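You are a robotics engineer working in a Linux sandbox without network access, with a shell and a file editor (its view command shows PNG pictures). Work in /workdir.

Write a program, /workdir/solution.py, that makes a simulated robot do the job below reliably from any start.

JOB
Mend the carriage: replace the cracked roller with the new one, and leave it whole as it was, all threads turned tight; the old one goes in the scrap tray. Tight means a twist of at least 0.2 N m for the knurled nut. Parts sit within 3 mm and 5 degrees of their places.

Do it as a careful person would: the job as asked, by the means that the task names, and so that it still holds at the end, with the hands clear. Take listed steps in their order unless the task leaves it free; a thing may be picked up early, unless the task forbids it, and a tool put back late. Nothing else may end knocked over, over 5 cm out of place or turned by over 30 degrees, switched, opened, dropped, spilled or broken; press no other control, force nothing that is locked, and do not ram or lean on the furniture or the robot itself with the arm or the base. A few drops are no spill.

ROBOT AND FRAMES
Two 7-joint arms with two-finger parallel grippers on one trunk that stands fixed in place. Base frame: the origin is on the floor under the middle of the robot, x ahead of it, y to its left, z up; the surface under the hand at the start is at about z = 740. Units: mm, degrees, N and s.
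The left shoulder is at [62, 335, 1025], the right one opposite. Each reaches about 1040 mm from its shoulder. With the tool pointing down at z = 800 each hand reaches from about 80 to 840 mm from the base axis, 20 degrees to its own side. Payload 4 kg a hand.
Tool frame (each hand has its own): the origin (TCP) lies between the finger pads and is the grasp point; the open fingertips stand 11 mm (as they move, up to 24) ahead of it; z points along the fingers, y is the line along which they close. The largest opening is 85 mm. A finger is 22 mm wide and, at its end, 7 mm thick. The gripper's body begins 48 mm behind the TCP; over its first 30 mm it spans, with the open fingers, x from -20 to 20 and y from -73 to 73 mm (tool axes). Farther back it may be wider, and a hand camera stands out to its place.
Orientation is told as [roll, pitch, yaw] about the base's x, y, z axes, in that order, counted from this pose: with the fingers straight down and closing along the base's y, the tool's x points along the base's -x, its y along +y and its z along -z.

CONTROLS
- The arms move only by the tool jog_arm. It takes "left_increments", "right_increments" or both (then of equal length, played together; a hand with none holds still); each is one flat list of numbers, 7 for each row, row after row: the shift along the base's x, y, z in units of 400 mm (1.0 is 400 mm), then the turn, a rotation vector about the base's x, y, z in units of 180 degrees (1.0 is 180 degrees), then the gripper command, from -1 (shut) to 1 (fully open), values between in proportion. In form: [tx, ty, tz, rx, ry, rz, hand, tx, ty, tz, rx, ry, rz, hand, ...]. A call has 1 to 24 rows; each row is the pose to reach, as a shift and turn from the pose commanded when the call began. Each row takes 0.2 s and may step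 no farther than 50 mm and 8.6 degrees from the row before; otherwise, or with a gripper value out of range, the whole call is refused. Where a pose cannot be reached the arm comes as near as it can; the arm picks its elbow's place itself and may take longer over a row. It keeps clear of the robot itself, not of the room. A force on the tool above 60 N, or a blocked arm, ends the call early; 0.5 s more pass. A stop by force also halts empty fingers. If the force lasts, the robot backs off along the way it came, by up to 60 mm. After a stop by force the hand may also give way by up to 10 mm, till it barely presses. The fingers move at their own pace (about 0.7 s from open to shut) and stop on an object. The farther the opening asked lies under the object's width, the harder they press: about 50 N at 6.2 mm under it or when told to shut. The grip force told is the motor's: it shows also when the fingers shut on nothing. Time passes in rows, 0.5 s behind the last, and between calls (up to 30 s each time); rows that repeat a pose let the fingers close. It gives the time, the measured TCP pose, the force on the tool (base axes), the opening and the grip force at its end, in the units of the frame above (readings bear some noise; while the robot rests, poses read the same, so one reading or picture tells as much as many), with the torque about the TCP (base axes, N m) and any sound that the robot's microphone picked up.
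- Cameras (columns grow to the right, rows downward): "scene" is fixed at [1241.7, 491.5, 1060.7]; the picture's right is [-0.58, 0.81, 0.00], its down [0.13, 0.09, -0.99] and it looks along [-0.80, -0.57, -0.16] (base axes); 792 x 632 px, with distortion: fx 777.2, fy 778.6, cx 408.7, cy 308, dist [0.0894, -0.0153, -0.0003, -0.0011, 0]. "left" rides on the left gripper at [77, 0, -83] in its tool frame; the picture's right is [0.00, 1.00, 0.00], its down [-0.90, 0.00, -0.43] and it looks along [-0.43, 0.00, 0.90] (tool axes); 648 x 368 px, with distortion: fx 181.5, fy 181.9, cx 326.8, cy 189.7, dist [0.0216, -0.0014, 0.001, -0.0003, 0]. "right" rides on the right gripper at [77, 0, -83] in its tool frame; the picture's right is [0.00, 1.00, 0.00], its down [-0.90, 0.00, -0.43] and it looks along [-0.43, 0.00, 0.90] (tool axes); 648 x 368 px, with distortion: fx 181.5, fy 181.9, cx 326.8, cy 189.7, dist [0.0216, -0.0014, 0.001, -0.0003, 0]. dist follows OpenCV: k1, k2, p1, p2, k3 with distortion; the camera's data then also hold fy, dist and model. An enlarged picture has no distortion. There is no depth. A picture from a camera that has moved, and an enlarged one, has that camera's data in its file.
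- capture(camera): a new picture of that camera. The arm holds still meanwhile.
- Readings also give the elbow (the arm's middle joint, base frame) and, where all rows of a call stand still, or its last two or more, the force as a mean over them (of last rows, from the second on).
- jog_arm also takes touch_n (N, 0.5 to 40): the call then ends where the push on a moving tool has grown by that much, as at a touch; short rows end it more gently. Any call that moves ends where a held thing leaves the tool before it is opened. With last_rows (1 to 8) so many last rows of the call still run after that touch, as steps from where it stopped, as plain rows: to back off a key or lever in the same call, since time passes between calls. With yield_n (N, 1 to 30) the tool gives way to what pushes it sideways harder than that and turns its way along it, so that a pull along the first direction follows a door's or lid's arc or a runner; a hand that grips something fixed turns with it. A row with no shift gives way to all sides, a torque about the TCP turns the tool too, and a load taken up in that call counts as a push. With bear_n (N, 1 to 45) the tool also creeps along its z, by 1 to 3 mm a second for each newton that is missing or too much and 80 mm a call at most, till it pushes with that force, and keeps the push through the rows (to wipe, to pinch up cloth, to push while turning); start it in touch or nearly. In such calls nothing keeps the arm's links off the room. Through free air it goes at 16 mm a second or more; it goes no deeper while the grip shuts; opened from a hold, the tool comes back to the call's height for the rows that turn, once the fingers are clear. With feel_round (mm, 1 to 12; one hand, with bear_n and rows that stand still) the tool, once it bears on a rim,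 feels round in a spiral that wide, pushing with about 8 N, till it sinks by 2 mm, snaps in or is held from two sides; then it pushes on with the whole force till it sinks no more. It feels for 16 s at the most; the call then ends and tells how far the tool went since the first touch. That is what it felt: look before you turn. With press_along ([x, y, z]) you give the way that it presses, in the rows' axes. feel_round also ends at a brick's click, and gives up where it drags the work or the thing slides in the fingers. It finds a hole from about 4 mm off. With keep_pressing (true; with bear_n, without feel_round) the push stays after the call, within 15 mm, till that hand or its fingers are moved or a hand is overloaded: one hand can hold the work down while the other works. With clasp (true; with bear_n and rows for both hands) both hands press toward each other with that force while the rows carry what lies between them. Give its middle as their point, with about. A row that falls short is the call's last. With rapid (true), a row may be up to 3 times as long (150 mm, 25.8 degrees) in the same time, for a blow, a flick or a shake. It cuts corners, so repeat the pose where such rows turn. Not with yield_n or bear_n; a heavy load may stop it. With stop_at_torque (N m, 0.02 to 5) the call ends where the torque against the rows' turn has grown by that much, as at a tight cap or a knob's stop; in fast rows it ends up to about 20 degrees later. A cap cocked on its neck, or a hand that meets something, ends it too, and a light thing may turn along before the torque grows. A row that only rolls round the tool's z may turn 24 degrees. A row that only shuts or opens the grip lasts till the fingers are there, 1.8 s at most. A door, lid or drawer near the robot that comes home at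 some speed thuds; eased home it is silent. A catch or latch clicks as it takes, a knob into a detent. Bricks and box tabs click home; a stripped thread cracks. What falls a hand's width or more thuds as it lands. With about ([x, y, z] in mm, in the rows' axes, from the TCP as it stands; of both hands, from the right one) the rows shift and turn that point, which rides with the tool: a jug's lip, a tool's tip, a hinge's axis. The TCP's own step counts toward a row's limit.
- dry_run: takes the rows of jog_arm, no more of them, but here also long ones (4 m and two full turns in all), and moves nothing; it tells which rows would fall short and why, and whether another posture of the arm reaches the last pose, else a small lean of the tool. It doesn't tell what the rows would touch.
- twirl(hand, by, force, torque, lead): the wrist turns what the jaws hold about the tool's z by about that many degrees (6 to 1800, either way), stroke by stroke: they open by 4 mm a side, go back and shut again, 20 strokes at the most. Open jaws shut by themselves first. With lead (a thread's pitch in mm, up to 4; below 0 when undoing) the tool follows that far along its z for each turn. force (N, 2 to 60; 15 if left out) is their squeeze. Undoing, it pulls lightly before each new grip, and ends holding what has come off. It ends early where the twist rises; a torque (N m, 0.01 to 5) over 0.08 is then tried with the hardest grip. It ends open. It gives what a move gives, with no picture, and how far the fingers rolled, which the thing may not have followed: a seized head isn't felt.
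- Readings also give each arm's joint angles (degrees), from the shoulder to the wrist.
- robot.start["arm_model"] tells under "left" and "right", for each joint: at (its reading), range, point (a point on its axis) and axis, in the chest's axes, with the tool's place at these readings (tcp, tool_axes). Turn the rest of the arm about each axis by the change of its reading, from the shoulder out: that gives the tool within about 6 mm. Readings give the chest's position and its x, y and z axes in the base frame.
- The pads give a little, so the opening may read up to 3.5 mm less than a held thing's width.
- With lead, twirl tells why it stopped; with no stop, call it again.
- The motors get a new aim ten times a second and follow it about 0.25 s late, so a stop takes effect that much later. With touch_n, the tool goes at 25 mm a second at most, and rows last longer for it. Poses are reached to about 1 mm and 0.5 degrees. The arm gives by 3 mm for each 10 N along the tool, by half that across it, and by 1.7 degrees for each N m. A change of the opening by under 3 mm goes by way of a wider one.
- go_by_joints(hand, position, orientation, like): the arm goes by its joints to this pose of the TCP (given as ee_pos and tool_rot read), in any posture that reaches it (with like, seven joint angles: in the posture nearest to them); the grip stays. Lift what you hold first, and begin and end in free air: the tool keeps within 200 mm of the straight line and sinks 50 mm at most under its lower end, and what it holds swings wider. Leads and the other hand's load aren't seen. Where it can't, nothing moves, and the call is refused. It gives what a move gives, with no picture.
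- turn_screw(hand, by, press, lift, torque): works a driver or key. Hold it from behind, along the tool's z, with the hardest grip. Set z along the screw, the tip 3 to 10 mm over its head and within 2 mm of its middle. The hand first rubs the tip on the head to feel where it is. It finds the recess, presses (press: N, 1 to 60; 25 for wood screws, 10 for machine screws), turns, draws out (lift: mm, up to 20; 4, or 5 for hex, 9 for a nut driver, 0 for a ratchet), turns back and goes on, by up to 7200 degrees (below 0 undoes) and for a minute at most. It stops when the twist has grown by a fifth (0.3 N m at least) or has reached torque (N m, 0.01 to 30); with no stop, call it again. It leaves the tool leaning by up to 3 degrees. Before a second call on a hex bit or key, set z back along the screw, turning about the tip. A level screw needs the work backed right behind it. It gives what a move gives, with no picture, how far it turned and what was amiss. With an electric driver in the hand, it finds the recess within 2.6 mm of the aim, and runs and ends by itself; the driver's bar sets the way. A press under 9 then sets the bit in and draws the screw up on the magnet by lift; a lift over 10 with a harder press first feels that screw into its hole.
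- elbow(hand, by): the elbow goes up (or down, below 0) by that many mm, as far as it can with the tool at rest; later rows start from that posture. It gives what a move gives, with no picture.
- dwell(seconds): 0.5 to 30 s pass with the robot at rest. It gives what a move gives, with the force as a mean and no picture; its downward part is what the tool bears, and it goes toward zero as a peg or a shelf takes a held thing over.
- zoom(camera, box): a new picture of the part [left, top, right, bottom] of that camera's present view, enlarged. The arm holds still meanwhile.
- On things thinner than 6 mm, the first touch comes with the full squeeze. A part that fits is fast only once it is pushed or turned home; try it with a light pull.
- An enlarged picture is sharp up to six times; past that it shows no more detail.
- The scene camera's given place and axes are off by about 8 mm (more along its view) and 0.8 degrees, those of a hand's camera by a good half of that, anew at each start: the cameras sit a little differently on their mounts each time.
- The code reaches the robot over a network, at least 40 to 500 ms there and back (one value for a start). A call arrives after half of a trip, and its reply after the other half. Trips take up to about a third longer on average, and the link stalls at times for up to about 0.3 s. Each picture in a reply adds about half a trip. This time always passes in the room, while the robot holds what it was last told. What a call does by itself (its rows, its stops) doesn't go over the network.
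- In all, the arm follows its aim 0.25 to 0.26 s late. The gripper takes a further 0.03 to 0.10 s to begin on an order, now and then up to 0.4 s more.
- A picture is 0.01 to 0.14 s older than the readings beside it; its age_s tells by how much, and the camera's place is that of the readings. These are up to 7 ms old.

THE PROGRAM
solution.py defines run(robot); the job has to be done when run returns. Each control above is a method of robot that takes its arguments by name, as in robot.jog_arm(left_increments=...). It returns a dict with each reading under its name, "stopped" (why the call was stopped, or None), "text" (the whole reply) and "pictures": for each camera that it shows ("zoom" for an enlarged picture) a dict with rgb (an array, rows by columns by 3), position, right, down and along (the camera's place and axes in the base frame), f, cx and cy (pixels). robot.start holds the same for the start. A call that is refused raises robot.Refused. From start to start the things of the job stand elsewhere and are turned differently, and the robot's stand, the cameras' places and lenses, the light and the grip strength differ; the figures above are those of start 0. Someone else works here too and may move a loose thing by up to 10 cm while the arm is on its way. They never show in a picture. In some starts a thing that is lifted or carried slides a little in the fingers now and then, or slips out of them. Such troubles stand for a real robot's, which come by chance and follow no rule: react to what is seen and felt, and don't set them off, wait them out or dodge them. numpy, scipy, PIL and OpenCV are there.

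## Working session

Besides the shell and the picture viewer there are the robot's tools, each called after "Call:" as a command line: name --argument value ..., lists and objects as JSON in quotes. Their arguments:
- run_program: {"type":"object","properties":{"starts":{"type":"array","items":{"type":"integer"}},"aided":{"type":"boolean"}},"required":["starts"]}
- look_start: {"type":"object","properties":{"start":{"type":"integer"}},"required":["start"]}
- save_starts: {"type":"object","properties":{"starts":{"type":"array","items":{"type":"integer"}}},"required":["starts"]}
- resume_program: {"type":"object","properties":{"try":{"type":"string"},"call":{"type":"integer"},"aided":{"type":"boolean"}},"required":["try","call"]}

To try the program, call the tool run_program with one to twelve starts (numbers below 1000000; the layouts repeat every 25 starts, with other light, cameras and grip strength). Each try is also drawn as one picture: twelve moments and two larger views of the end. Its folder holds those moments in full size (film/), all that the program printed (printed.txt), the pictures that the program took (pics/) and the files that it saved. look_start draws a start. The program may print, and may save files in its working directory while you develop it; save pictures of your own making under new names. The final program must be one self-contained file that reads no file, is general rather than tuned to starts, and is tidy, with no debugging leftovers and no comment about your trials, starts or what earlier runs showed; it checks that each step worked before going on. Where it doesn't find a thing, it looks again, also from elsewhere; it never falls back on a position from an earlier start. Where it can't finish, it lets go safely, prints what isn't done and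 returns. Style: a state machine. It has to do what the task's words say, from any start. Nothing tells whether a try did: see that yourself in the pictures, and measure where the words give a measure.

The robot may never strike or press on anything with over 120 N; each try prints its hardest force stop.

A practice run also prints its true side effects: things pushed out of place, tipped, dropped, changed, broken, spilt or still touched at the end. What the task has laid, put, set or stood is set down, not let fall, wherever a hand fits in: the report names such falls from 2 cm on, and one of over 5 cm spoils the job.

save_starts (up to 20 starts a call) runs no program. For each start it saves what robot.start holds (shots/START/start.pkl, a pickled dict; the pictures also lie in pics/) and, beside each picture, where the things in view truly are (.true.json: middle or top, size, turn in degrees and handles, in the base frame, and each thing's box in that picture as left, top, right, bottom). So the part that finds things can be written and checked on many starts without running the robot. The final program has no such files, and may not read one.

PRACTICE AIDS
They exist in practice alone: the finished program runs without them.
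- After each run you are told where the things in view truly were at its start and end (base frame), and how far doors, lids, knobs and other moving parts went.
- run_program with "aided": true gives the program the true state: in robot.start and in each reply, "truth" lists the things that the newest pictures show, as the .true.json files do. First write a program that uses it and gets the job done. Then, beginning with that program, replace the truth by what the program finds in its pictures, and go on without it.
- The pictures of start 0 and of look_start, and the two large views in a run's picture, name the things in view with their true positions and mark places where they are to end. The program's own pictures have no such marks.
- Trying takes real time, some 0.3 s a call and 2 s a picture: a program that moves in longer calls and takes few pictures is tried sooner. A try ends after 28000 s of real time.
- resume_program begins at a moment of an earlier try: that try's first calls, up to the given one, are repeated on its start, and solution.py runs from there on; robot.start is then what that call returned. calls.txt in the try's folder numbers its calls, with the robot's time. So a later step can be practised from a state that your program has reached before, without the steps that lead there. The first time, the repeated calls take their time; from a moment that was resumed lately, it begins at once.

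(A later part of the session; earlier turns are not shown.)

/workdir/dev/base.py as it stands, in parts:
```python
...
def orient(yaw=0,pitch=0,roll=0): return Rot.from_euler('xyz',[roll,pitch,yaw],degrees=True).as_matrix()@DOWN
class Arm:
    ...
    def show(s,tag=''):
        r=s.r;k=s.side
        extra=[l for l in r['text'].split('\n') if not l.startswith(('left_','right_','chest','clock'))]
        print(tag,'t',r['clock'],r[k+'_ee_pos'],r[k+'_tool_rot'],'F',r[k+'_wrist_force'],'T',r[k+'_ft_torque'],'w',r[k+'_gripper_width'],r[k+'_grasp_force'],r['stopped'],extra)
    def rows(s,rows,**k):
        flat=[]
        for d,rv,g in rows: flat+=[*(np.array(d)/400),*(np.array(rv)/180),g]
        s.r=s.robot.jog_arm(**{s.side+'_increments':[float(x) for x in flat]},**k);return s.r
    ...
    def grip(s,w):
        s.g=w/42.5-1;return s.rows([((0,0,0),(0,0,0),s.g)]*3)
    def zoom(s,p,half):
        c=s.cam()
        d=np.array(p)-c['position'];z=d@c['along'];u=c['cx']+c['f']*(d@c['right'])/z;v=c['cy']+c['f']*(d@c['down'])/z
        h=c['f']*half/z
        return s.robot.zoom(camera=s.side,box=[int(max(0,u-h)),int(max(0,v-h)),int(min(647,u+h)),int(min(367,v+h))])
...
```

Call:
run_program --starts '[0]' --aided true

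```text
start 0: the program ran to its end; ended at 13 s after 14 calls; force stops 0; side effects: none; picture: runs/002_start0/film.png
truly, at the start (base frame, mm): roller middle [822.0, -137.0, 747.0], turned -26.0 degrees; brass collar middle [668.0, -80.0, 789.0], turned -180.0 degrees; roller middle [572.0, -80.0, 775.0], turned -180.0 degrees; brass collar middle [572.0, -80.0, 789.0], turned -180.0 degrees; roller middle [668.0, -134.0, 775.0], turned -180.0 degrees; brass collar middle [668.0, -134.0, 789.0], turned -180.0 degrees; roller middle [572.0, -134.0, 775.0], turned -180.0 degrees; brass collar middle [572.0, -134.0, 789.0], turned -180.0 degrees; carriage cover middle [620.0, -107.0, 804.0], turned -180.0 degrees; belt clamp middle [620.0, -107.0, 817.0], turned -180.0 degrees; knurled nut middle [647.0, -107.0, 830.0], turned -180.0 degrees; thread cap middle [647.0, -107.0, 852.0], turned -180.0 degrees; knurled nut middle [593.0, -107.0, 830.0], turned -180.0 degrees; thread cap middle [593.0, -107.0, 852.0], turned -180.0 degrees; cracked roller middle [668.0, -80.0, 775.0], turned -180.0 degrees; scrap tray top [432.0, 37.0, 744.0], turned -86.0 degrees
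truly, at the end (base frame, mm): roller middle [822.0, -137.0, 747.0], turned -26.0 degrees; brass collar middle [668.0, -80.0, 789.0], turned -180.0 degrees; roller middle [572.0, -80.0, 775.0], turned -180.0 degrees; brass collar middle [572.0, -80.0, 789.0], turned -180.0 degrees; roller middle [668.0, -134.0, 775.0], turned -180.0 degrees; brass collar middle [668.0, -134.0, 789.0], turned -180.0 degrees; roller middle [572.0, -134.0, 775.0], turned -180.0 degrees; carriage cover middle [620.0, -107.0, 804.0], turned -180.0 degrees; belt clamp middle [620.0, -107.0, 817.0], turned -180.0 degrees; knurled nut middle [647.0, -107.0, 830.0], turned -180.0 degrees; thread cap middle [647.0, -107.0, 852.0], turned -180.0 degrees; knurled nut middle [593.0, -107.0, 830.0], turned -180.0 degrees; thread cap middle [593.0, -107.0, 852.0], turned -180.0 degrees; cracked roller middle [668.0, -80.0, 775.0], turned -180.0 degrees; scrap tray top [432.0, 37.0, 744.0], turned -86.0 degrees; leaflet middle [572.0, -308.0, 873.0], turned -173.0 degrees
 'yaw': -86.0}, {'name': 'leaflet', 'centre': [572.0, -308.0, 873.0], 'size': [420.0, 193.0, 265.0], 'yaw': -173.0, 'tilt': 0, 'foot_top_z': [740.0, 1005.0]}], 'pictures': {}}
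{'stopped': None, 'text': 'every row is in reach', 'every row is in reach': '', 'truth': [{'name': 'roller', 'centre': [822.0, -137.0, 747.0], 'size': [34.0, 34.0, 14.0], 'yaw': -26.0, 'tilt': 0, 'foot_top_z': [740.0, 754.0]}, {'name': 'brass collar', 'centre': [668.0, -80.0, 789.0], 'size': [20.0, 20.0, 14.0], 'yaw': -180.0, 'tilt': 0, 'foot_top_z': [782.0, 796.0]}, {'name': 'roller', 'centre': [572.0, -80.0, 775.0], 'size': [34.0, 34.0, 14.0], 'yaw': -180.0, 'tilt': 0, 'foot_top_z': [768.0, 782.0]}, {'name': 'brass collar', 'centre': [572.0, -80.0, 789.0], 'size': [20.0, 20.0, 14.0], 'yaw': -180.0, 'tilt': 0, 'foot_top_z': [782.0, 796.0]}, {'name': 'roller', 'centre': [668.0, -134.0, 775.0], 'size': [34.0, 34.0, 14.0], 'yaw': -180.0, 'tilt': 0, 'foot_top_z': [768.0, 782.0]}, {'name': 'brass collar', 'centre': [668.0, -134.0, 789.0], 'size': [20.0, 20.0, 14.0], 'yaw': -180.0, 'tilt': 0, 'foot_top_z': [782.0, 796.0]}, {'name': 'roller', 'centre': [572.0, -134.0, 775.0], 'size': [34.0, 34.0, 14.0], 'yaw': -180.0, 'tilt': 0, 'foot_top_z': [768.0, 782.0]}, {'name': 'carriage cover', 'centre': [620.0, -107.0, 804.0], 'size': [120.0, 70.0, 16.0], 'yaw': -180.0, 'tilt': 0, 'foot_top_z': [796.0, 812.0]}, {'name': 'belt clamp', 'centre': [620.0, -107.0, 817.0], 'size': [92.0, 22.0, 10.0], 'yaw': -180.0, 'tilt': 0, 'foot_top_z': [812.0, 822.0]}, {'name': 'knurled nut', 'centre': [647.0, -107.0, 830.0], 'size': [26.0, 26.0, 16.0], 'yaw': -180.0, 'tilt': 0, 'foot_top_z': [822.0, 838.0]}, {'name': 'thread cap', 'centre': [647.0, -107.0, 852.0], 'size': [16.0, 16.0, 16.0], 'yaw': -180.0, 'tilt': 0, 'foot_top_z': [844.0, 860.0]}, {'name': 'knurled nut', 'centre': [593.0, -107.0, 830.0], 'size': [26.0, 26.0, 16.0], 'yaw': -180.0, 'tilt': 0, 'foot_top_z': [822.0, 838.0]}, {'name': 'thread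 cap', 'centre': [593.0, -107.0, 852.0], 'size': [16.0, 16.0, 16.0], 'yaw': -180.0, 'tilt': 0, 'foot_top_z': [844.0, 860.0]}, {'name': 'cracked roller', 'centre': [668.0, -80.0, 775.0], 'size': [34.0, 34.0, 14.0], 'yaw': -180.0, 'tilt': 0, 'foot_top_z': [768.0, 782.0]}, {'name': 'scrap tray', 'top': [432.0, 37.0, 744.0], 'size': [104.0, 79.0], 'yaw': -86.0}, {'name': 'leaflet', 'centre': [572.0, -308.0, 873.0], 'size': [420.0, 193.0, 265.0], 'yaw': -173.0, 'tilt': 0, 'foot_top_z': [740.0, 1005.0]}], 'pictures': {}}
```

```bash
cd /workdir/runs/002_start0; ls . pics; cat calls.txt | cut -c1-150; tail -n +2 printed.txt | cut -c1-520
```

```text
.:
calls.txt
film
film.png
pics
printed.txt
solution.py

pics:
000_left.json
000_left.png
000_right.json
000_right.png
000_scene.json
000_scene.png
001_zoom.json
001_zoom.png
002_zoom.json
002_zoom.png
003_zoom.json
003_zoom.png
007_right.json
007_right.png
008_zoom.json
008_zoom.png
010_zoom.json
010_zoom.png
011_zoom.json
011_zoom.png
012_zoom.json
012_zoom.png
014_zoom.json
014_zoom.png
1 0.2 s zoom
2 0.7 s zoom
3 1.2 s zoom
4 4.2 s jog_arm
5 6.5 s jog_arm
6 6.8 s capture
7 7.2 s zoom
8 10.6 s jog_arm
9 10.9 s zoom
10 11.3 s zoom
11 11.8 s zoom
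12 12.2 s zoom
13 12.6 s dry_run
14 12.9 s dry_run
dict_keys(['stopped', 'text', '3.02 times; it has an f, cx and cy of its own', 'truth', 'pictures']) 3.02 times; it has an f, cx and cy of its own
{'position': array([1241.7,  491.5, 1060.7]), 'right': array([-0.5818,  0.8133,  0.    ]), 'down': array([ 0.1319,  0.0943, -0.9868]), 'along': array([-0.8026, -0.5741, -0.1621]), 'f': 2343.7, 'cx': 1118.3, 'cy': 444.9, 'age_s': 0.078, 'rgb': (632, 792, 3)}
dict_keys(['stopped', 'text', '2.98 times; it has an f, cx and cy of its own', 'truth', 'pictures']) 2.98 times; it has an f, cx and cy of its own
{'position': array([1241.7,  491.5, 1060.7]), 'right': array([-0.5818,  0.8133,  0.    ]), 'down': array([ 0.1319,  0.0943, -0.9868]), 'along': array([-0.8026, -0.5741, -0.1621]), 'f': 2319.5, 'cx': 936.5, 'cy': 110.0, 'age_s': 0.099, 'rgb': (632, 792, 3)}
dict_keys(['stopped', 'text', '4.10 times; it has an f, cx and cy of its own', 'truth', 'pictures']) 4.10 times; it has an f, cx and cy of its own
{'position': array([1241.7,  491.5, 1060.7]), 'right': array([-0.5818,  0.8133,  0.    ]), 'down': array([ 0.1319,  0.0943, -0.9868]), 'along': array([-0.8026, -0.5741, -0.1621]), 'f': 3189.3, 'cx': 819.1, 'cy': -69.4, 'age_s': 0.081, 'rgb': (632, 792, 3)}
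 t 4.2 [620.0, -109.1, 1050.6] [0.1, -0.1, 0.0] F [0.2, -0.9, 0.3] T [-0.01, 0.02, 0.01] w 85.2 0.1 None ["right joints allow a turn about the tool's z of: [340.0, -40.0]"]
dict_keys(['stopped', 'text', 'clock', 'left_ee_pos', 'left_tool_rot', 'left_wrist_force', 'left_ft_torque', 'left_gripper_width', 'left_grasp_force', 'left_joint angles', 'left_elbow', 'right_ee_pos', 'right_tool_rot', 'right_wrist_force', 'right_ft_torque', 'right_gripper_width', 'right_grasp_force', 'right_joint angles', 'right_elbow', "right joints allow a turn about the tool's z of", 'chest position', 'chest axes', 'truth', 'pictures']) dict_keys([])
 t 6.5 [623.1, -105.7, 919.7] [0.0, -0.1, 0.0] F [-0.5, -0.4, -0.3] T [-0.05, 0.01, 0.01] w 85.2 0.1 None ["right joints allow a turn about the tool's z of: [350.0, -50.0]"]
{'position': array([ 546.5, -105.8, 1003.2]), 'right': array([3.e-04, 1.e+00, 1.e-04]), 'down': array([ 9.028e-01, -3.000e-04,  4.302e-01]), 'along': array([ 4.302e-01, -1.000e-04, -9.028e-01]), 'f': 427.4, 'cx': 328.1, 'cy': 221.5, 'age_s': 0.095, 'rgb': (372, 648, 3)}
 t 10.6 [619.9, -105.0, 919.8] [0.0, -0.2, -90.1] F [-0.7, -0.1, -0.2] T [0.01, -0.03, -0.02] w 85.2 0.1 None ["right joints allow a turn about the tool's z of: [260.0, -140.0]"]
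[7.3, 50.4, -34.7, 59.4, 26.8, 77.4, 52.4]
{'position': array([ 620.3,  -28. , 1003. ]), 'right': array([ 1.0e+00, -4.0e-04, -1.8e-03]), 'down': array([ 4.000e-04, -9.010e-01,  4.338e-01]), 'along': array([-0.0018, -0.4338, -0.901 ]), 'f': 1304.0, 'cx': 128.9, 'cy': 169.5, 'age_s': 0.085, 'rgb': (372, 648, 3)}
{'position': array([ 620.3,  -28. , 1003. ]), 'right': array([ 1.0e+00, -4.0e-04, -1.8e-03]), 'down': array([ 5.000e-04, -9.010e-01,  4.338e-01]), 'along': array([-0.0018, -0.4338, -0.901 ]), 'f': 187.6, 'cx': 326.1, 'cy': 192.1, 'age_s': 0.08, 'rgb': (372, 648, 3)}
{'position': array([ 620.3,  -28. , 1003. ]), 'right': array([ 1.0e+00, -4.0e-04, -1.9e-03]), 'down': array([ 5.000e-04, -9.010e-01,  4.338e-01]), 'along': array([-0.0019, -0.4338, -0.901 ]), 'f': 476.1, 'cx': 327.7, 'cy': 289.4, 'age_s': 0.085, 'rgb': (372, 648, 3)}
{'stopped': None, 'text': 'right hand would fall short: row 1 (row 1: joint 4 at its end (1 is at the shoulder); short by 226.0 mm and 0.0 degrees; no clear posture reaches the last pose from here)', 'right hand would fall short': 'row 1 (row 1: joint 4 at its end (1 is at the shoulder); short by 226.0 mm and 0.0 degrees; no clear posture reaches the last pose from here)', 'truth': [{'name': 'roller', 'centre': [822.0, -137.0, 747.0], 'size': [34.0, 34.0, 14.0], 'yaw': -26.0, 'tilt': 0, 'foot_top_z': [740.0, 754.0]
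{'stopped': None, 'text': 'every row is in reach', 'every row is in reach': '', 'truth': [{'name': 'roller', 'centre': [822.0, -137.0, 747.0], 'size': [34.0, 34.0, 14.0], 'yaw': -26.0, 'tilt': 0, 'foot_top_z': [740.0, 754.0]}, {'name': 'brass collar', 'centre': [668.0, -80.0, 789.0], 'size': [20.0, 20.0, 14.0], 'yaw': -180.0, 'tilt': 0, 'foot_top_z': [782.0, 796.0]}, {'name': 'roller', 'centre': [572.0, -80.0, 775.0], 'size': [34.0, 34.0, 14.0], 'yaw': -180.0, 'tilt': 0, 'foot_top_z': [768.0, 782.0]}, {'name': 'bra
```

```bash
cd /workdir; cat > dev/mont.py <<'E'
import sys
from PIL import Image, ImageDraw
# mont.py cols width files...
cols=int(sys.argv[1]);w=int(sys.argv[2]);fs=sys.argv[3:]
ims=[Image.open(f).convert('RGB') for f in fs]
ims=[i.resize((w,int(i.height*w/i.width)),Image.LANCZOS) for i in ims]
hs=[max(i.height for i in ims[k:k+cols]) for k in range(0,len(ims),cols)]
W=Image.new('RGB',(cols*w,sum(hs)))
for k,i in enumerate(ims):
    ImageDraw.Draw(i).text((2,2),fs[k].split('/')[-1][:-4],fill=(255,0,255))
    W.paste(i,((k%cols)*w,sum(hs[:k//cols])))
W.save('/tmp/a.png')
E
cd runs/002_start0/pics; python3 /workdir/dev/mont.py 3 648 001_zoom.png 002_zoom.png 003_zoom.png 008_zoom.png 010_zoom.png 011_zoom.png
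```

```text
(no output)
```

View /tmp/a.png

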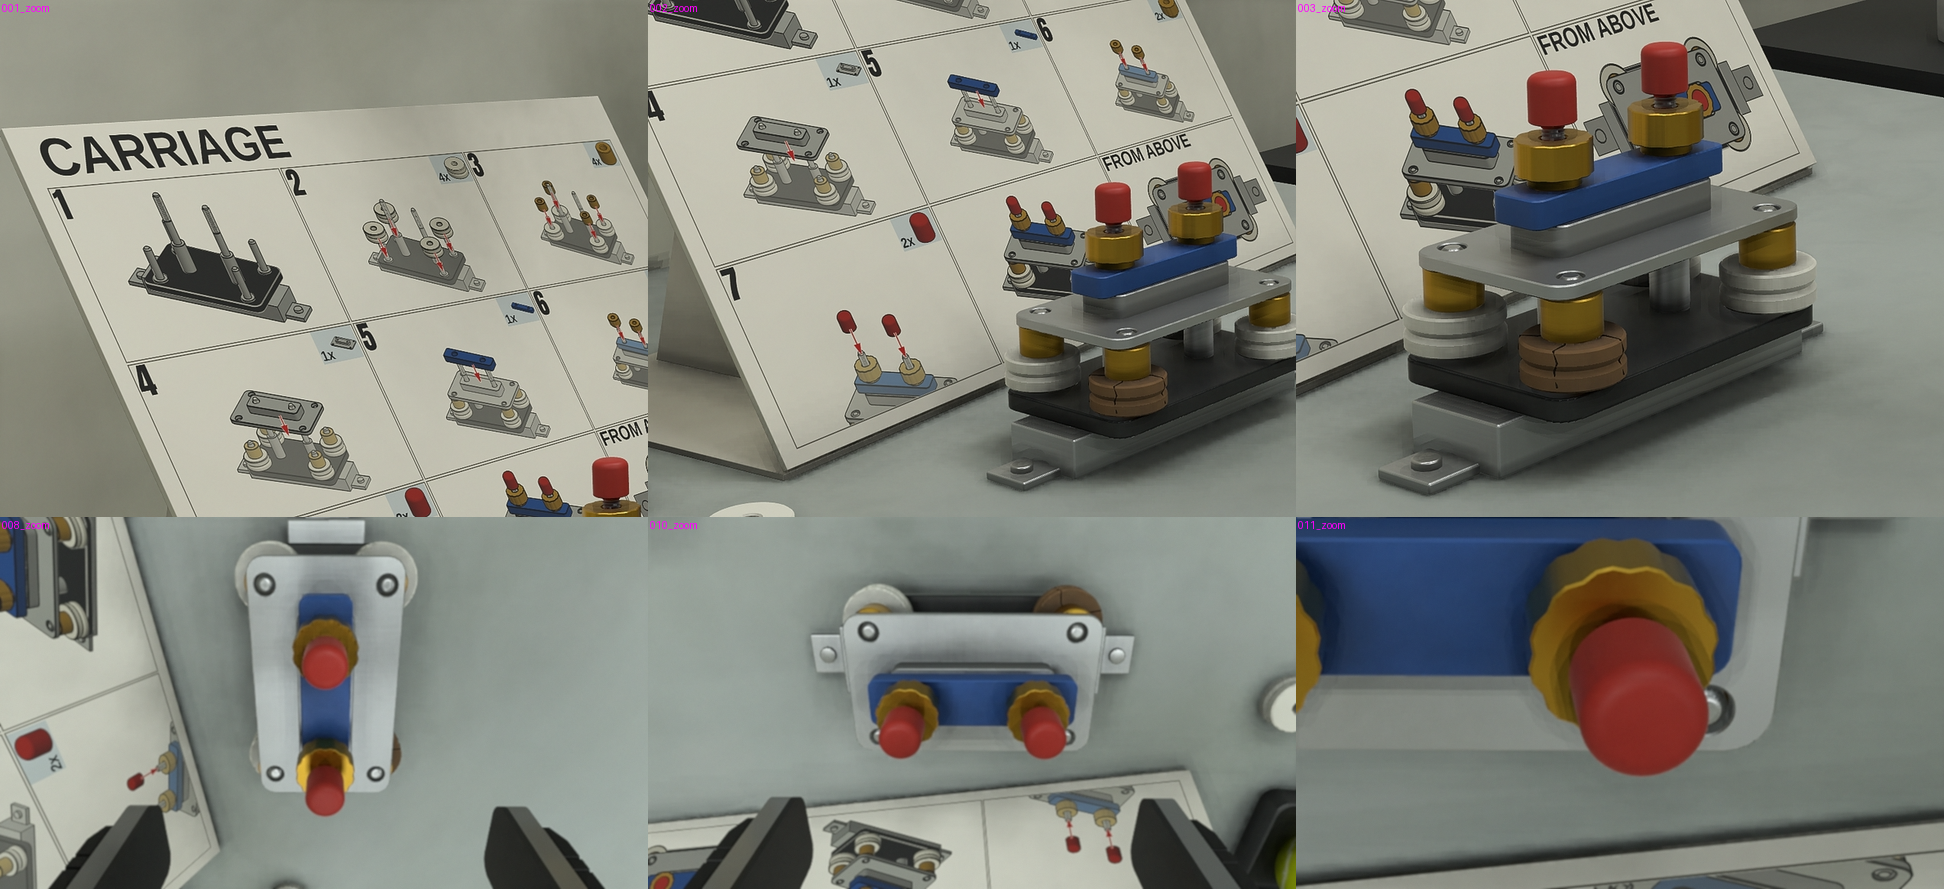

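```bash
cd /workdir; cat >> dev/base.py <<'E'
    def still(s,n=2): return s.rows([((0,0,0),(0,0,0),s.g)]*n)
    def go(s,p=None,R=None,w=None,step=40,turn=8,hold=2,**k):
        if w is not None:s.g=w/42.5-1
        p=s.pos if p is None else np.array(p,float);R=orient() if R is None else R
        d=p-s.pos;rv=Rot.from_matrix(R@s.R.T).as_rotvec(degrees=True)
        n=int(max(1,np.ceil(np.linalg.norm(d)/step),np.ceil(np.linalg.norm(rv)/turn)));n=min(n,24-hold)
        return s.rows([(d*min(i,n)/n,rv*min(i,n)/n,s.g) for i in range(1,n+1+hold)],**k)
    def scene(s,p,half):
        c=SC
        d=np.array(p)-c['position'];z=d@c['along'];u=c['cx']+c['f']*(d@c['right'])/z;v=c['cy']+c['f']*(d@c['down'])/z
        h=c['f']*half/z
        return s.robot.zoom(camera='scene',box=[int(max(0,u-h)),int(max(0,v-h)),int(min(791,u+h)),int(min(631,v+h))])
SC={k:np.array(v) for k,v in {"position": [1241.7, 491.5, 1060.7], "right": [-0.5818, 0.8133, 0.0], "down": [0.1319, 0.0943, -0.9868], "along": [-0.8026, -0.5741, -0.1621], "f": 777.2, "cx": 408.7, "cy": 308.0}.items()}
def tr(r,name): print('   ',name,[(t['centre'],t['yaw'],t['tilt']) for t in r['truth'] if t['name']==name])
E
sed -i "s/('left_','right_','chest','clock')/('left_','right_','chest','clock','right joints')/" dev/base.py
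cat > dev/e2.py <<'E'
def run(robot):
    a=Arm(robot,'right')
    a.go([620,-107,1050],hold=0);a.show('nohold');a.still(1);a.show();a.still(2);a.show();a.still(5);a.show()
    a.go([593,-107,900],w=36);a.show();a.still();a.show()
    a.go([593,-107,871]);a.show();a.go([593,-107,871]);a.show()
    a.zoom([593,-107,852],30);a.scene([593,-107,852],50)
    a.grip(12);a.show('grip')
    for z in (872,873,874,876,878,881,884,900):
        a.go([593,-107,z],step=3,hold=3);a.show('pull')
    tr(a.zoom([593,-107,872],30),'thread cap');a.scene([593,-107,852],50)
    a.go([560,10,900]);a.go([560,10,772]);a.show()
    a.go([560,10,760],step=1,hold=0,touch_n=3);a.show('touch');a.still(3);a.show()
    a.grip(36);a.show('open');a.scene([560,10,760],50)
    a.go([560,10,900])
    a.go([647,-107,900]);a.go([647,-107,871]);a.grip(12);a.show('grip');a.go([647,-107,900],step=3);a.show()
    a.go([610,10,900]);a.go([610,10,772]);a.go([610,10,760],step=2,hold=0,touch_n=3);a.show('touch');a.grip(44)
    a.go([610,10,900]);a.go([593,-107,900]);a.zoom([593,-107,845],25)
    a.go([593,-107,850]);a.go([593,-107,850]);a.show('at nut')
    for i in range(6):
        a.r=robot.twirl(hand='right',by=-360,force=30,lead=-2);a.show('twirl')
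        tr(a.scene([593,-107,840],40),'knurled nut')
E
cat dev/base.py dev/e2.py > solution.py
```

```text
(no output)
```

Call:
run_program --starts '[0]' --aided true

```text
start 0: the program ran to its end; ended at 294 s after 54 calls; force stops 0; side effects: carriage nut is still touched; picture: runs/003_start0/film.png
truly, at the start (base frame, mm): roller middle [822.0, -137.0, 747.0], turned -26.0 degrees; brass collar middle [668.0, -80.0, 789.0], turned -180.0 degrees; roller middle [572.0, -80.0, 775.0], turned -180.0 degrees; brass collar middle [572.0, -80.0, 789.0], turned -180.0 degrees; roller middle [668.0, -134.0, 775.0], turned -180.0 degrees; brass collar middle [668.0, -134.0, 789.0], turned -180.0 degrees; roller middle [572.0, -134.0, 775.0], turned -180.0 degrees; brass collar middle [572.0, -134.0, 789.0], turned -180.0 degrees; carriage cover middle [620.0, -107.0, 804.0], turned -180.0 degrees; belt clamp middle [620.0, -107.0, 817.0], turned -180.0 degrees; knurled nut middle [647.0, -107.0, 830.0], turned -180.0 degrees; thread cap middle [647.0, -107.0, 852.0], turned -180.0 degrees; knurled nut middle [593.0, -107.0, 830.0], turned -180.0 degrees; thread cap middle [593.0, -107.0, 852.0], turned -180.0 degrees; cracked roller middle [668.0, -80.0, 775.0], turned -180.0 degrees; scrap tray top [432.0, 37.0, 744.0], turned -86.0 degrees
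truly, at the end (base frame, mm): roller middle [822.0, -137.0, 747.0], turned -26.0 degrees; brass collar middle [668.0, -80.0, 789.0], turned -180.0 degrees; roller middle [572.0, -80.0, 775.0], turned -180.0 degrees; brass collar middle [572.0, -80.0, 789.0], turned -180.0 degrees; roller middle [668.0, -134.0, 775.0], turned -180.0 degrees; brass collar middle [668.0, -134.0, 789.0], turned -180.0 degrees; roller middle [572.0, -134.0, 775.0], turned -180.0 degrees; brass collar middle [572.0, -134.0, 789.0], turned -180.0 degrees; carriage cover middle [620.0, -107.0, 804.0], turned -180.0 degrees; belt clamp middle [620.0, -107.0, 817.0], turned -180.0 degrees; knurled nut middle [647.0, -107.0, 830.0], turned -180.0 degrees; thread cap middle [612.0, 10.0, 748.0], turned 180.0 degrees; knurled nut middle [593.0, -107.0, 844.0], turned -180.0 degrees; thread cap middle [560.0, 11.0, 748.0], turned 180.0 degrees; cracked roller middle [668.0, -80.0, 775.0], turned -180.0 degrees; scrap tray top [432.0, 37.0, 744.0], turned -86.0 degrees
.5, 0.1] T [-0.02, 0.04, 0.03] w 16.1 24.6 None []
open t 41.1 [559.8, 10.6, 767.8] [0.0, 0.1, 0.1] F [0.4, -0.1, 0.1] T [-0.02, -0.01, -0.03] w 36.1 0.0 None []
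grip t 49.1 [645.0, -106.9, 871.5] [0.0, -0.2, 0.1] F [2.1, 2.6, -0.1] T [0.0, -0.04, 0.0] w 15.9 23.6 None []
 t 52.3 [647.0, -108.5, 901.4] [-0.1, -0.1, 0.1] F [0.5, -0.8, 0.7] T [-0.01, 0.01, 0.01] w 15.9 23.7 None ['heard: pop']
touch t 58.0 [610.0, 10.1, 767.9] [0.0, 0.2, -0.1] F [-0.5, -0.6, 1.3] T [-0.02, 0.01, -0.02] w 15.9 23.2 stopped in row 5 (right hand): the force on the tool changed by as much as was asked; the commanded pose now lies on the row's line, as far along as the tool got ["stopped in row 5 (right hand): the force on the tool changed by as much as was asked; the commanded pose now lies on the row's line, as far along as the tool got"]
at nut t 67.0 [593.5, -107.8, 850.2] [-0.1, 0.0, 0.1] F [-0.2, 0.6, 0.5] T [-0.01, -0.01, 0.01] w 44.0 0.0 None []
twirl t 104.5 [592.1, -106.6, 852.8] [-0.1, 0.0, -0.1] F [-0.5, -0.6, -0.8] T [0.02, -0.04, 0.01] w 38.3 0.0 None ['fingers rolled: -360.0', 'strokes: 3']
    knurled nut [([647.0, -107.0, 830.0], -180.0, 0), ([593.0, -107.0, 831.0], 180.0, 0)]
twirl t 142.4 [593.0, -107.0, 854.9] [0.1, -0.4, 0.1] F [0.4, 0.1, 0.2] T [0.01, -0.02, 0.02] w 38.3 0.1 None ['fingers rolled: -360.0', 'strokes: 3']
    knurled nut [([647.0, -107.0, 830.0], -180.0, 0), ([593.0, -107.0, 833.0], 180.0, 0)]
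twirl t 181.2 [593.4, -107.1, 856.3] [0.6, -0.3, 0.4] F [-0.4, -0.4, -0.2] T [0.0, -0.01, 0.0] w 38.3 0.1 None ['fingers rolled: -360.0', 'strokes: 3']
    knurled nut [([647.0, -107.0, 830.0], -180.0, 0), ([593.0, -107.0, 834.0], 180.0, 0)]
twirl t 219.1 [592.6, -107.0, 858.2] [0.7, 0.1, 0.7] F [0.0, 0.2, 0.8] T [-0.01, 0.0, -0.01] w 38.3 0.0 None ['fingers rolled: -360.0', 'strokes: 3']
    knurled nut [([647.0, -107.0, 830.0], -180.0, 0), ([593.0, -107.0, 835.0], -180.0, 0)]
twirl t 257.2 [592.8, -107.0, 860.4] [0.3, 0.1, 1.0] F [0.1, -0.8, -0.8] T [0.01, 0.03, -0.02] w 38.3 0.1 None ['fingers rolled: -360.0', 'strokes: 3']
    knurled nut [([647.0, -107.0, 830.0], -180.0, 0), ([593.0, -107.0, 836.0], -180.0, 0)]
twirl t 293.0 [593.3, -106.9, 868.7] [-0.3, 0.2, 1.1] F [0.6, -0.9, -0.4] T [-0.01, -0.03, -0.03] w 25.5 49.5 it has come off its thread and is still held ['fingers rolled: -360.0', 'strokes: 3', 'stopped: it has come off its thread and is still held']
    knurled nut [([647.0, -107.0, 830.0], -180.0, 0), ([593.0, -107.0, 844.0], -180.0, 0)]
```

```bash
cd /workdir/runs/003_start0; head -24 printed.txt | cut -c1-200; cd pics; ls *zoom.png; python3 /workdir/dev/mont.py 4 480 $(ls *zoom.png | sed -n '1,7p;12p')
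```

```text
nohold t 2.7 [620.0, -108.8, 1050.4] [0.1, -0.1, 0.0] F [0.2, -0.9, 0.3] T [-0.01, 0.02, 0.01] w 85.2 0.1 None []
 t 4.4 [619.2, -107.9, 1049.9] [0.0, -0.1, 0.0] F [-1.2, 0.0, 0.2] T [0.01, 0.02, 0.0] w 85.2 0.1 None []
 t 5.6 [619.3, -108.1, 1049.8] [0.0, -0.1, 0.0] F [-0.4, -0.1, -0.3] T [-0.03, 0.0, -0.01] w 85.2 0.1 None []
 t 7.5 [619.3, -108.1, 1049.8] [0.0, -0.1, 0.0] F [-0.9, -0.6, 0.2] T [0.01, 0.0, -0.01] w 85.2 0.1 None []
 t 9.4 [592.2, -106.6, 899.3] [0.0, -0.1, 0.1] F [0.0, -0.2, 0.1] T [0.01, -0.02, 0.04] w 36.8 0.1 None []
 t 10.6 [592.3, -106.5, 899.3] [0.0, -0.1, 0.1] F [-0.3, 0.3, 0.3] T [-0.03, -0.01, 0.02] w 36.8 0.1 None []
 t 12.1 [593.3, -106.8, 871.7] [0.1, 0.4, 0.1] F [-0.1, -0.2, -0.2] T [-0.01, 0.02, 0.04] w 36.8 0.1 None []
 t 13.5 [593.3, -106.7, 871.5] [0.0, -0.3, -0.4] F [0.3, 0.0, -0.6] T [-0.01, 0.0, -0.02] w 36.8 0.1 None []
grip t 16.5 [593.3, -106.7, 871.5] [0.0, -0.3, -0.5] F [-0.8, 0.7, -0.6] T [-0.03, -0.02, -0.04] w 16.1 23.7 None []
pull t 18.1 [593.4, -106.5, 871.6] [-0.2, 0.1, 0.3] F [0.2, 0.5, -0.1] T [0.06, -0.02, -0.03] w 16.1 23.4 None []
pull t 19.7 [593.4, -106.6, 871.5] [0.1, -0.1, 0.1] F [3.3, 2.4, -4.2] T [0.06, -0.04, 0.0] w 16.1 24.4 None []
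pull t 21.3 [593.3, -107.5, 876.1] [0.1, -0.1, 0.1] F [0.9, 2.0, 0.2] T [0.04, -0.03, 0.02] w 16.1 24.6 None ['heard: pop']
pull t 22.9 [592.7, -107.3, 875.6] [0.1, -0.1, 0.1] F [2.3, 2.6, -0.3] T [0.05, -0.09, -0.02] w 16.1 24.4 None []
pull t 24.5 [593.0, -107.8, 878.4] [-0.2, 0.3, -0.4] F [-1.5, 0.3, -0.8] T [0.02, -0.01, -0.03] w 16.1 23.9 None []
pull t 26.2 [593.2, -106.5, 880.5] [0.1, -0.1, 0.1] F [-0.8, -0.2, 0.1] T [0.04, -0.01, 0.0] w 16.1 24.5 None []
pull t 28.0 [593.0, -106.7, 883.8] [0.1, -0.1, 0.1] F [0.2, -0.2, -0.7] T [-0.02, 0.03, 0.05] w 16.1 24.1 None []
pull t 30.6 [592.2, -107.0, 900.9] [-0.2, 0.3, 0.1] F [0.2, 0.3, -0.5] T [0.0, -0.01, 0.0] w 16.1 24.4 None []
    thread cap [([647.0, -107.0, 852.0], -180.0, 0), ([592.0, -107.0, 881.0], -180.0, 0)]
 t 35.5 [561.0, 11.7, 773.5] [0.0, 0.1, 0.1] F [-0.2, 0.2, 0.2] T [-0.03, -0.01, -0.02] w 16.1 23.9 None []
touch t 37.9 [559.6, 10.5, 767.8] [0.0, 0.1, 0.1] F [0.0, -0.4, 0.2] T [0.02, 0.04, -0.01] w 16.1 24.1 stopped in row 8 (right hand): the force on the tool changed by as much as was asked; the command
 t 39.3 [559.8, 10.6, 767.8] [0.0, 0.1, 0.1] F [0.3, 0.5, 0.1] T [-0.02, 0.04, 0.03] w 16.1 24.6 None []
open t 41.1 [559.8, 10.6, 767.8] [0.0, 0.1, 0.1] F [0.4, -0.1, 0.1] T [-0.02, -0.01, -0.03] w 36.1 0.0 None []
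grip t 49.1 [645.0, -106.9, 871.5] [0.0, -0.2, 0.1] F [2.1, 2.6, -0.1] T [0.0, -0.04, 0.0] w 15.9 23.6 None []
 t 52.3 [647.0, -108.5, 901.4] [-0.1, -0.1, 0.1] F [0.5, -0.8, 0.7] T [-0.01, 0.01, 0.01] w 15.9 23.7 None ['heard: pop']
012_zoom.png
013_zoom.png
026_zoom.png
027_zoom.png
035_zoom.png
051_zoom.png
056_zoom.png
059_zoom.png
062_zoom.png
065_zoom.png
068_zoom.png
071_zoom.png
```

View /tmp/a.png

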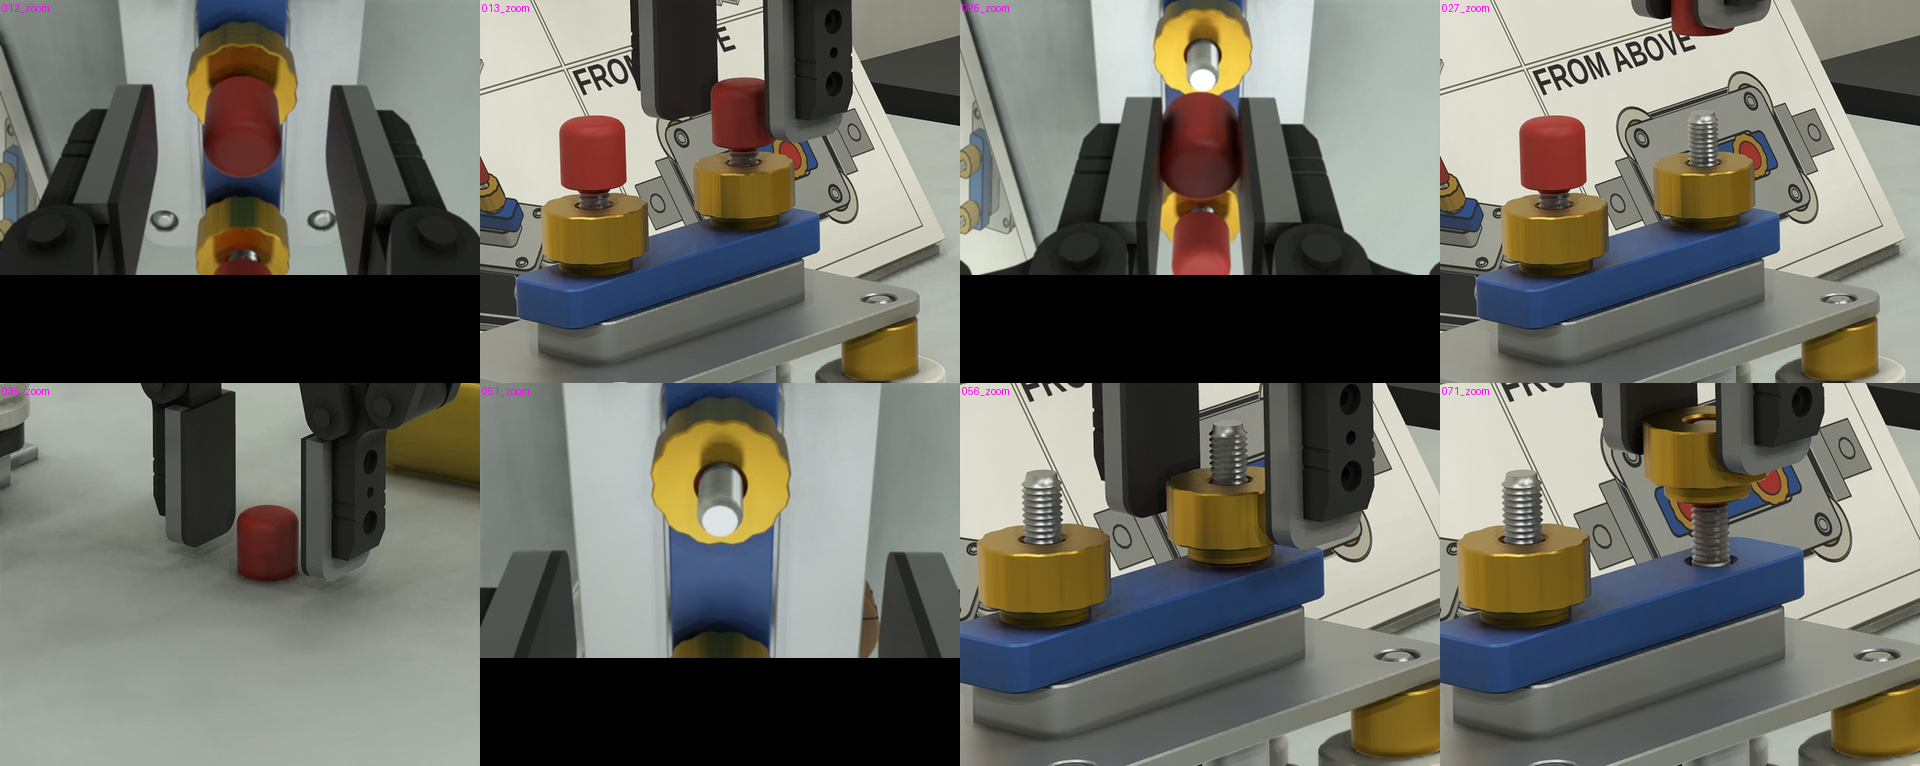

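```bash
cd /workdir; cat > dev/e3.py <<'E'
def fine(a,p,R=None):
    for i in range(4):
        a.go(p,R,hold=1)
        if np.linalg.norm((a.pos-p)[:2])<.4:break
    print('   fine',i,np.round(a.pos-p,1))
def park(a,xy,z,w,name):
    a.go([*xy,910]);a.go([*xy,z+6]);a.go([*xy,z-8],step=2,hold=0,touch_n=3);a.show('touch');a.grip(w);a.go([*xy,z+45]);tr(a.zoom([*xy,750],35 if name not in('belt clamp','carriage cover') else 75),name);a.go([*xy,910])
def run(robot):
    a=Arm(robot,'right')
    a.go([593,-107,900],step=5);a.show('lift');a.zoom([593,-107,880],25)
    park(a,[510,-30],768,46,'knurled nut')
    a.go([647,-107,900]);fine(a,[647,-107,850])
    a.r=robot.twirl(hand='right',by=-1800,force=30,lead=-1.25);a.show('twirl')
    if not a.r['stopped']: a.r=robot.twirl(hand='right',by=-1800,force=30,lead=-1.25);a.show('twirl')
    a.go([647,-107,900],step=5);a.show('lift');tr(a.zoom([647,-107,880],25),'knurled nut')
    park(a,[660,10],768,46,'knurled nut')
    a.go([620,-107,900]);a.zoom([620,-107,820],70);fine(a,[620,-107,837]);a.grip(16);a.show('clamp')
    a.go([620,-107,900],step=5);a.show('lift');a.zoom([620,-107,880],55);a.scene([620,-107,830],70)
    park(a,[560,85],765,46,'belt clamp')
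    a.go([620,-107,900]);a.zoom([620,-107,820],70);fine(a,[620,-107,826.5]);a.scene([620,-107,810],60);a.grip(14);a.show('cover')
    a.go([620,-107,905],step=5);a.show('lift');a.zoom([620,-107,880],70);a.scene([620,-107,830],70)
    park(a,[400,-110],770,46,'carriage cover')
    a.go([668,-80,900],w=40);a.zoom([620,-107,800],70);a.go([668,-80,850]);a.zoom([668,-80,790],35);a.scene([650,-90,830],70)
E
cat dev/base.py dev/e3.py > solution.py
```

```text
(no output)
```

Call:
resume_program --try "003_start0" --call 53 --aided true

```text
start 0: the program ran to its end; ended at 530 s after 66 calls; force stops 0; side effects: carriage nut is still touched; picture: runs/004_start0/film.png
truly, at the start (base frame, mm): roller middle [822.0, -137.0, 747.0], turned -26.0 degrees; brass collar middle [668.0, -80.0, 789.0], turned -180.0 degrees; roller middle [572.0, -80.0, 775.0], turned -180.0 degrees; brass collar middle [572.0, -80.0, 789.0], turned -180.0 degrees; roller middle [668.0, -134.0, 775.0], turned -180.0 degrees; brass collar middle [668.0, -134.0, 789.0], turned -180.0 degrees; roller middle [572.0, -134.0, 775.0], turned -180.0 degrees; brass collar middle [572.0, -134.0, 789.0], turned -180.0 degrees; carriage cover middle [620.0, -107.0, 804.0], turned -180.0 degrees; belt clamp middle [620.0, -107.0, 817.0], turned -180.0 degrees; knurled nut middle [647.0, -107.0, 830.0], turned -180.0 degrees; thread cap middle [647.0, -107.0, 852.0], turned -180.0 degrees; knurled nut middle [593.0, -107.0, 830.0], turned -180.0 degrees; thread cap middle [593.0, -107.0, 852.0], turned -180.0 degrees; cracked roller middle [668.0, -80.0, 775.0], turned -180.0 degrees; scrap tray top [432.0, 37.0, 744.0], turned -86.0 degrees
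truly, at the end (base frame, mm): roller middle [822.0, -137.0, 747.0], turned -26.0 degrees; brass collar middle [668.0, -80.0, 789.0], turned -180.0 degrees; roller middle [572.0, -80.0, 775.0], turned -180.0 degrees; brass collar middle [572.0, -80.0, 789.0], turned -180.0 degrees; roller middle [668.0, -134.0, 775.0], turned -180.0 degrees; brass collar middle [668.0, -134.0, 789.0], turned -180.0 degrees; roller middle [572.0, -134.0, 775.0], turned -180.0 degrees; carriage cover middle [620.0, -107.0, 804.0], turned -180.0 degrees; belt clamp middle [620.0, -106.0, 817.0], turned -180.0 degrees; knurled nut middle [647.0, -107.0, 835.0], turned -172.0 degrees; thread cap middle [612.0, 10.0, 748.0], turned 180.0 degrees; knurled nut middle [510.0, -32.0, 748.0], turned 179.0 degrees; thread cap middle [560.0, 11.0, 748.0], turned 180.0 degrees; cracked roller middle [668.0, -80.0, 775.0], turned -180.0 degrees; scrap tray top [432.0, 37.0, 744.0], turned -86.0 degrees; leaflet middle [572.0, -308.0, 873.0], turned -173.0 degrees
.0, 0), ([510.0, -32.0, 748.0], 179.0, 0)]
   fine 3 [ 0.1 -0.2  1.1]
twirl t 389.3 [646.9, -106.8, 853.9] [0.5, -0.3, 10.3] F [-0.1, -0.7, -0.2] T [-0.01, 0.0, 0.02] w 38.2 0.1 None ['fingers rolled: -730.0', 'strokes: 5']
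twirl t 459.3 [646.5, -106.8, 857.3] [0.3, 0.3, 10.4] F [-0.7, -0.3, -0.4] T [0.05, -0.01, -0.02] w 38.2 0.1 None ['fingers rolled: -720.0', 'strokes: 5']
lift t 462.3 [647.7, -107.1, 899.4] [0.0, -0.1, -0.1] F [-0.5, -0.2, 0.1] T [0.0, 0.0, 0.0] w 46.5 0.0 None []
    knurled nut [([647.0, -107.0, 835.0], -170.0, 0), ([510.0, -32.0, 748.0], 179.0, 0)]
touch t 468.9 [660.2, 9.6, 761.7] [0.3, -0.1, -0.3] F [-0.2, -0.4, 0.5] T [0.01, -0.02, 0.04] w 46.5 0.1 None []
    knurled nut [([647.0, -107.0, 835.0], -170.0, 0), ([510.0, -32.0, 748.0], 179.0, 0)]
   fine 3 [-0.3 -0.3  0.2]
clamp t 483.5 [620.0, -107.3, 836.9] [-0.4, 0.1, 0.0] F [-0.3, 0.4, 0.4] T [0.01, 0.04, 0.0] w 22.1 40.0 None []
lift t 486.7 [621.1, -104.8, 898.5] [0.2, -1.3, 0.0] F [-0.8, -0.4, 0.0] T [0.03, -0.01, -0.02] w 16.0 0.1 stopped in row 13 (right hand): the held thing left the tool; the commanded pose is now the measured one ['stopped in row 13 (right hand): the held thing left the tool; the commanded pose is now the measured one']
touch t 491.9 [558.4, 84.8, 898.2] [0.1, -0.2, -0.2] F [0.7, 0.3, 0.4] T [0.01, 0.01, -0.01] w 16.0 0.0 None ['right hand out of reach, approached as far as the arm can: row 1 (row 1: the arm would meet the other arm; short by 6.0 mm and 0.0 degrees)']
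    belt clamp [([620.0, -107.0, 817.0], -179.0, 0)]
   fine 3 [-0.8 -1.2 -0.3]
cover t 506.7 [619.3, -107.4, 826.6] [0.2, 0.1, 0.0] F [-0.5, -0.5, -0.4] T [-0.01, -0.02, 0.01] w 25.8 49.3 None []
lift t 510.5 [624.0, -105.7, 904.8] [1.0, -1.5, -0.3] F [0.2, -0.4, -1.4] T [0.02, 0.02, 0.04] w 11.6 0.1 stopped in row 15 (right hand): the held thing left the tool; the commanded pose is now the measured one ['stopped in row 15 (right hand): the held thing left the tool; the commanded pose is now the measured one']
touch t 518.7 [400.3, -110.8, 764.3] [-0.2, 0.1, 0.1] F [0.8, 0.1, 1.3] T [0.03, 0.01, 0.0] w 13.8 0.1 stopped in row 9 (right hand): the force on the tool changed by as much as was asked; the commanded pose now lies on the row's line, as far along as the tool got ["stopped in row 9 (right hand): the force on the tool changed by as much as was asked; the commanded pose now lies on the row's line, as far along as the tool got"]
    carriage cover [([620.0, -107.0, 804.0], -180.0, 0)]
```

```bash
cd /workdir/runs/004*; cat printed.txt | cut -c1-200; cd pics; ls *zoom.png; python3 /workdir/dev/mont.py 4 480 $(ls *zoom.png)
```

```text
lift t 295.6 [593.2, -106.7, 899.7] [0.0, -0.1, 0.1] F [0.5, 0.1, -0.2] T [0.0, 0.0, 0.0] w 25.3 49.5 None []
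touch t 304.3 [509.9, -31.7, 772.1] [0.1, -0.1, 0.1] F [-0.4, 0.6, -0.4] T [0.0, 0.01, -0.02] w 25.3 50.0 stopped in row 4 (right hand): the force on the tool changed by as much as was asked; the comm
    knurled nut [([647.0, -107.0, 830.0], -180.0, 0), ([510.0, -32.0, 748.0], 179.0, 0)]
   fine 3 [ 0.1 -0.2  1.1]
twirl t 389.3 [646.9, -106.8, 853.9] [0.5, -0.3, 10.3] F [-0.1, -0.7, -0.2] T [-0.01, 0.0, 0.02] w 38.2 0.1 None ['fingers rolled: -730.0', 'strokes: 5']
twirl t 459.3 [646.5, -106.8, 857.3] [0.3, 0.3, 10.4] F [-0.7, -0.3, -0.4] T [0.05, -0.01, -0.02] w 38.2 0.1 None ['fingers rolled: -720.0', 'strokes: 5']
lift t 462.3 [647.7, -107.1, 899.4] [0.0, -0.1, -0.1] F [-0.5, -0.2, 0.1] T [0.0, 0.0, 0.0] w 46.5 0.0 None []
    knurled nut [([647.0, -107.0, 835.0], -170.0, 0), ([510.0, -32.0, 748.0], 179.0, 0)]
touch t 468.9 [660.2, 9.6, 761.7] [0.3, -0.1, -0.3] F [-0.2, -0.4, 0.5] T [0.01, -0.02, 0.04] w 46.5 0.1 None []
    knurled nut [([647.0, -107.0, 835.0], -170.0, 0), ([510.0, -32.0, 748.0], 179.0, 0)]
   fine 3 [-0.3 -0.3  0.2]
clamp t 483.5 [620.0, -107.3, 836.9] [-0.4, 0.1, 0.0] F [-0.3, 0.4, 0.4] T [0.01, 0.04, 0.0] w 22.1 40.0 None []
lift t 486.7 [621.1, -104.8, 898.5] [0.2, -1.3, 0.0] F [-0.8, -0.4, 0.0] T [0.03, -0.01, -0.02] w 16.0 0.1 stopped in row 13 (right hand): the held thing left the tool; the commanded pose is now the m
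touch t 491.9 [558.4, 84.8, 898.2] [0.1, -0.2, -0.2] F [0.7, 0.3, 0.4] T [0.01, 0.01, -0.01] w 16.0 0.0 None ['right hand out of reach, approached as far as the arm can: row 1 (row 1: the arm would me
    belt clamp [([620.0, -107.0, 817.0], -179.0, 0)]
   fine 3 [-0.8 -1.2 -0.3]
cover t 506.7 [619.3, -107.4, 826.6] [0.2, 0.1, 0.0] F [-0.5, -0.5, -0.4] T [-0.01, -0.02, 0.01] w 25.8 49.3 None []
lift t 510.5 [624.0, -105.7, 904.8] [1.0, -1.5, -0.3] F [0.2, -0.4, -1.4] T [0.02, 0.02, 0.04] w 11.6 0.1 stopped in row 15 (right hand): the held thing left the tool; the commanded pose is now the me
touch t 518.7 [400.3, -110.8, 764.3] [-0.2, 0.1, 0.1] F [0.8, 0.1, 1.3] T [0.03, 0.01, 0.0] w 13.8 0.1 stopped in row 9 (right hand): the force on the tool changed by as much as was asked; the command
    carriage cover [([620.0, -107.0, 804.0], -180.0, 0)]
074_zoom.png
080_zoom.png
093_zoom.png
099_zoom.png
102_zoom.png
110_zoom.png
111_zoom.png
117_zoom.png
120_zoom.png
125_zoom.png
129_zoom.png
130_zoom.png
136_zoom.png
139_zoom.png
141_zoom.png
142_zoom.png
```

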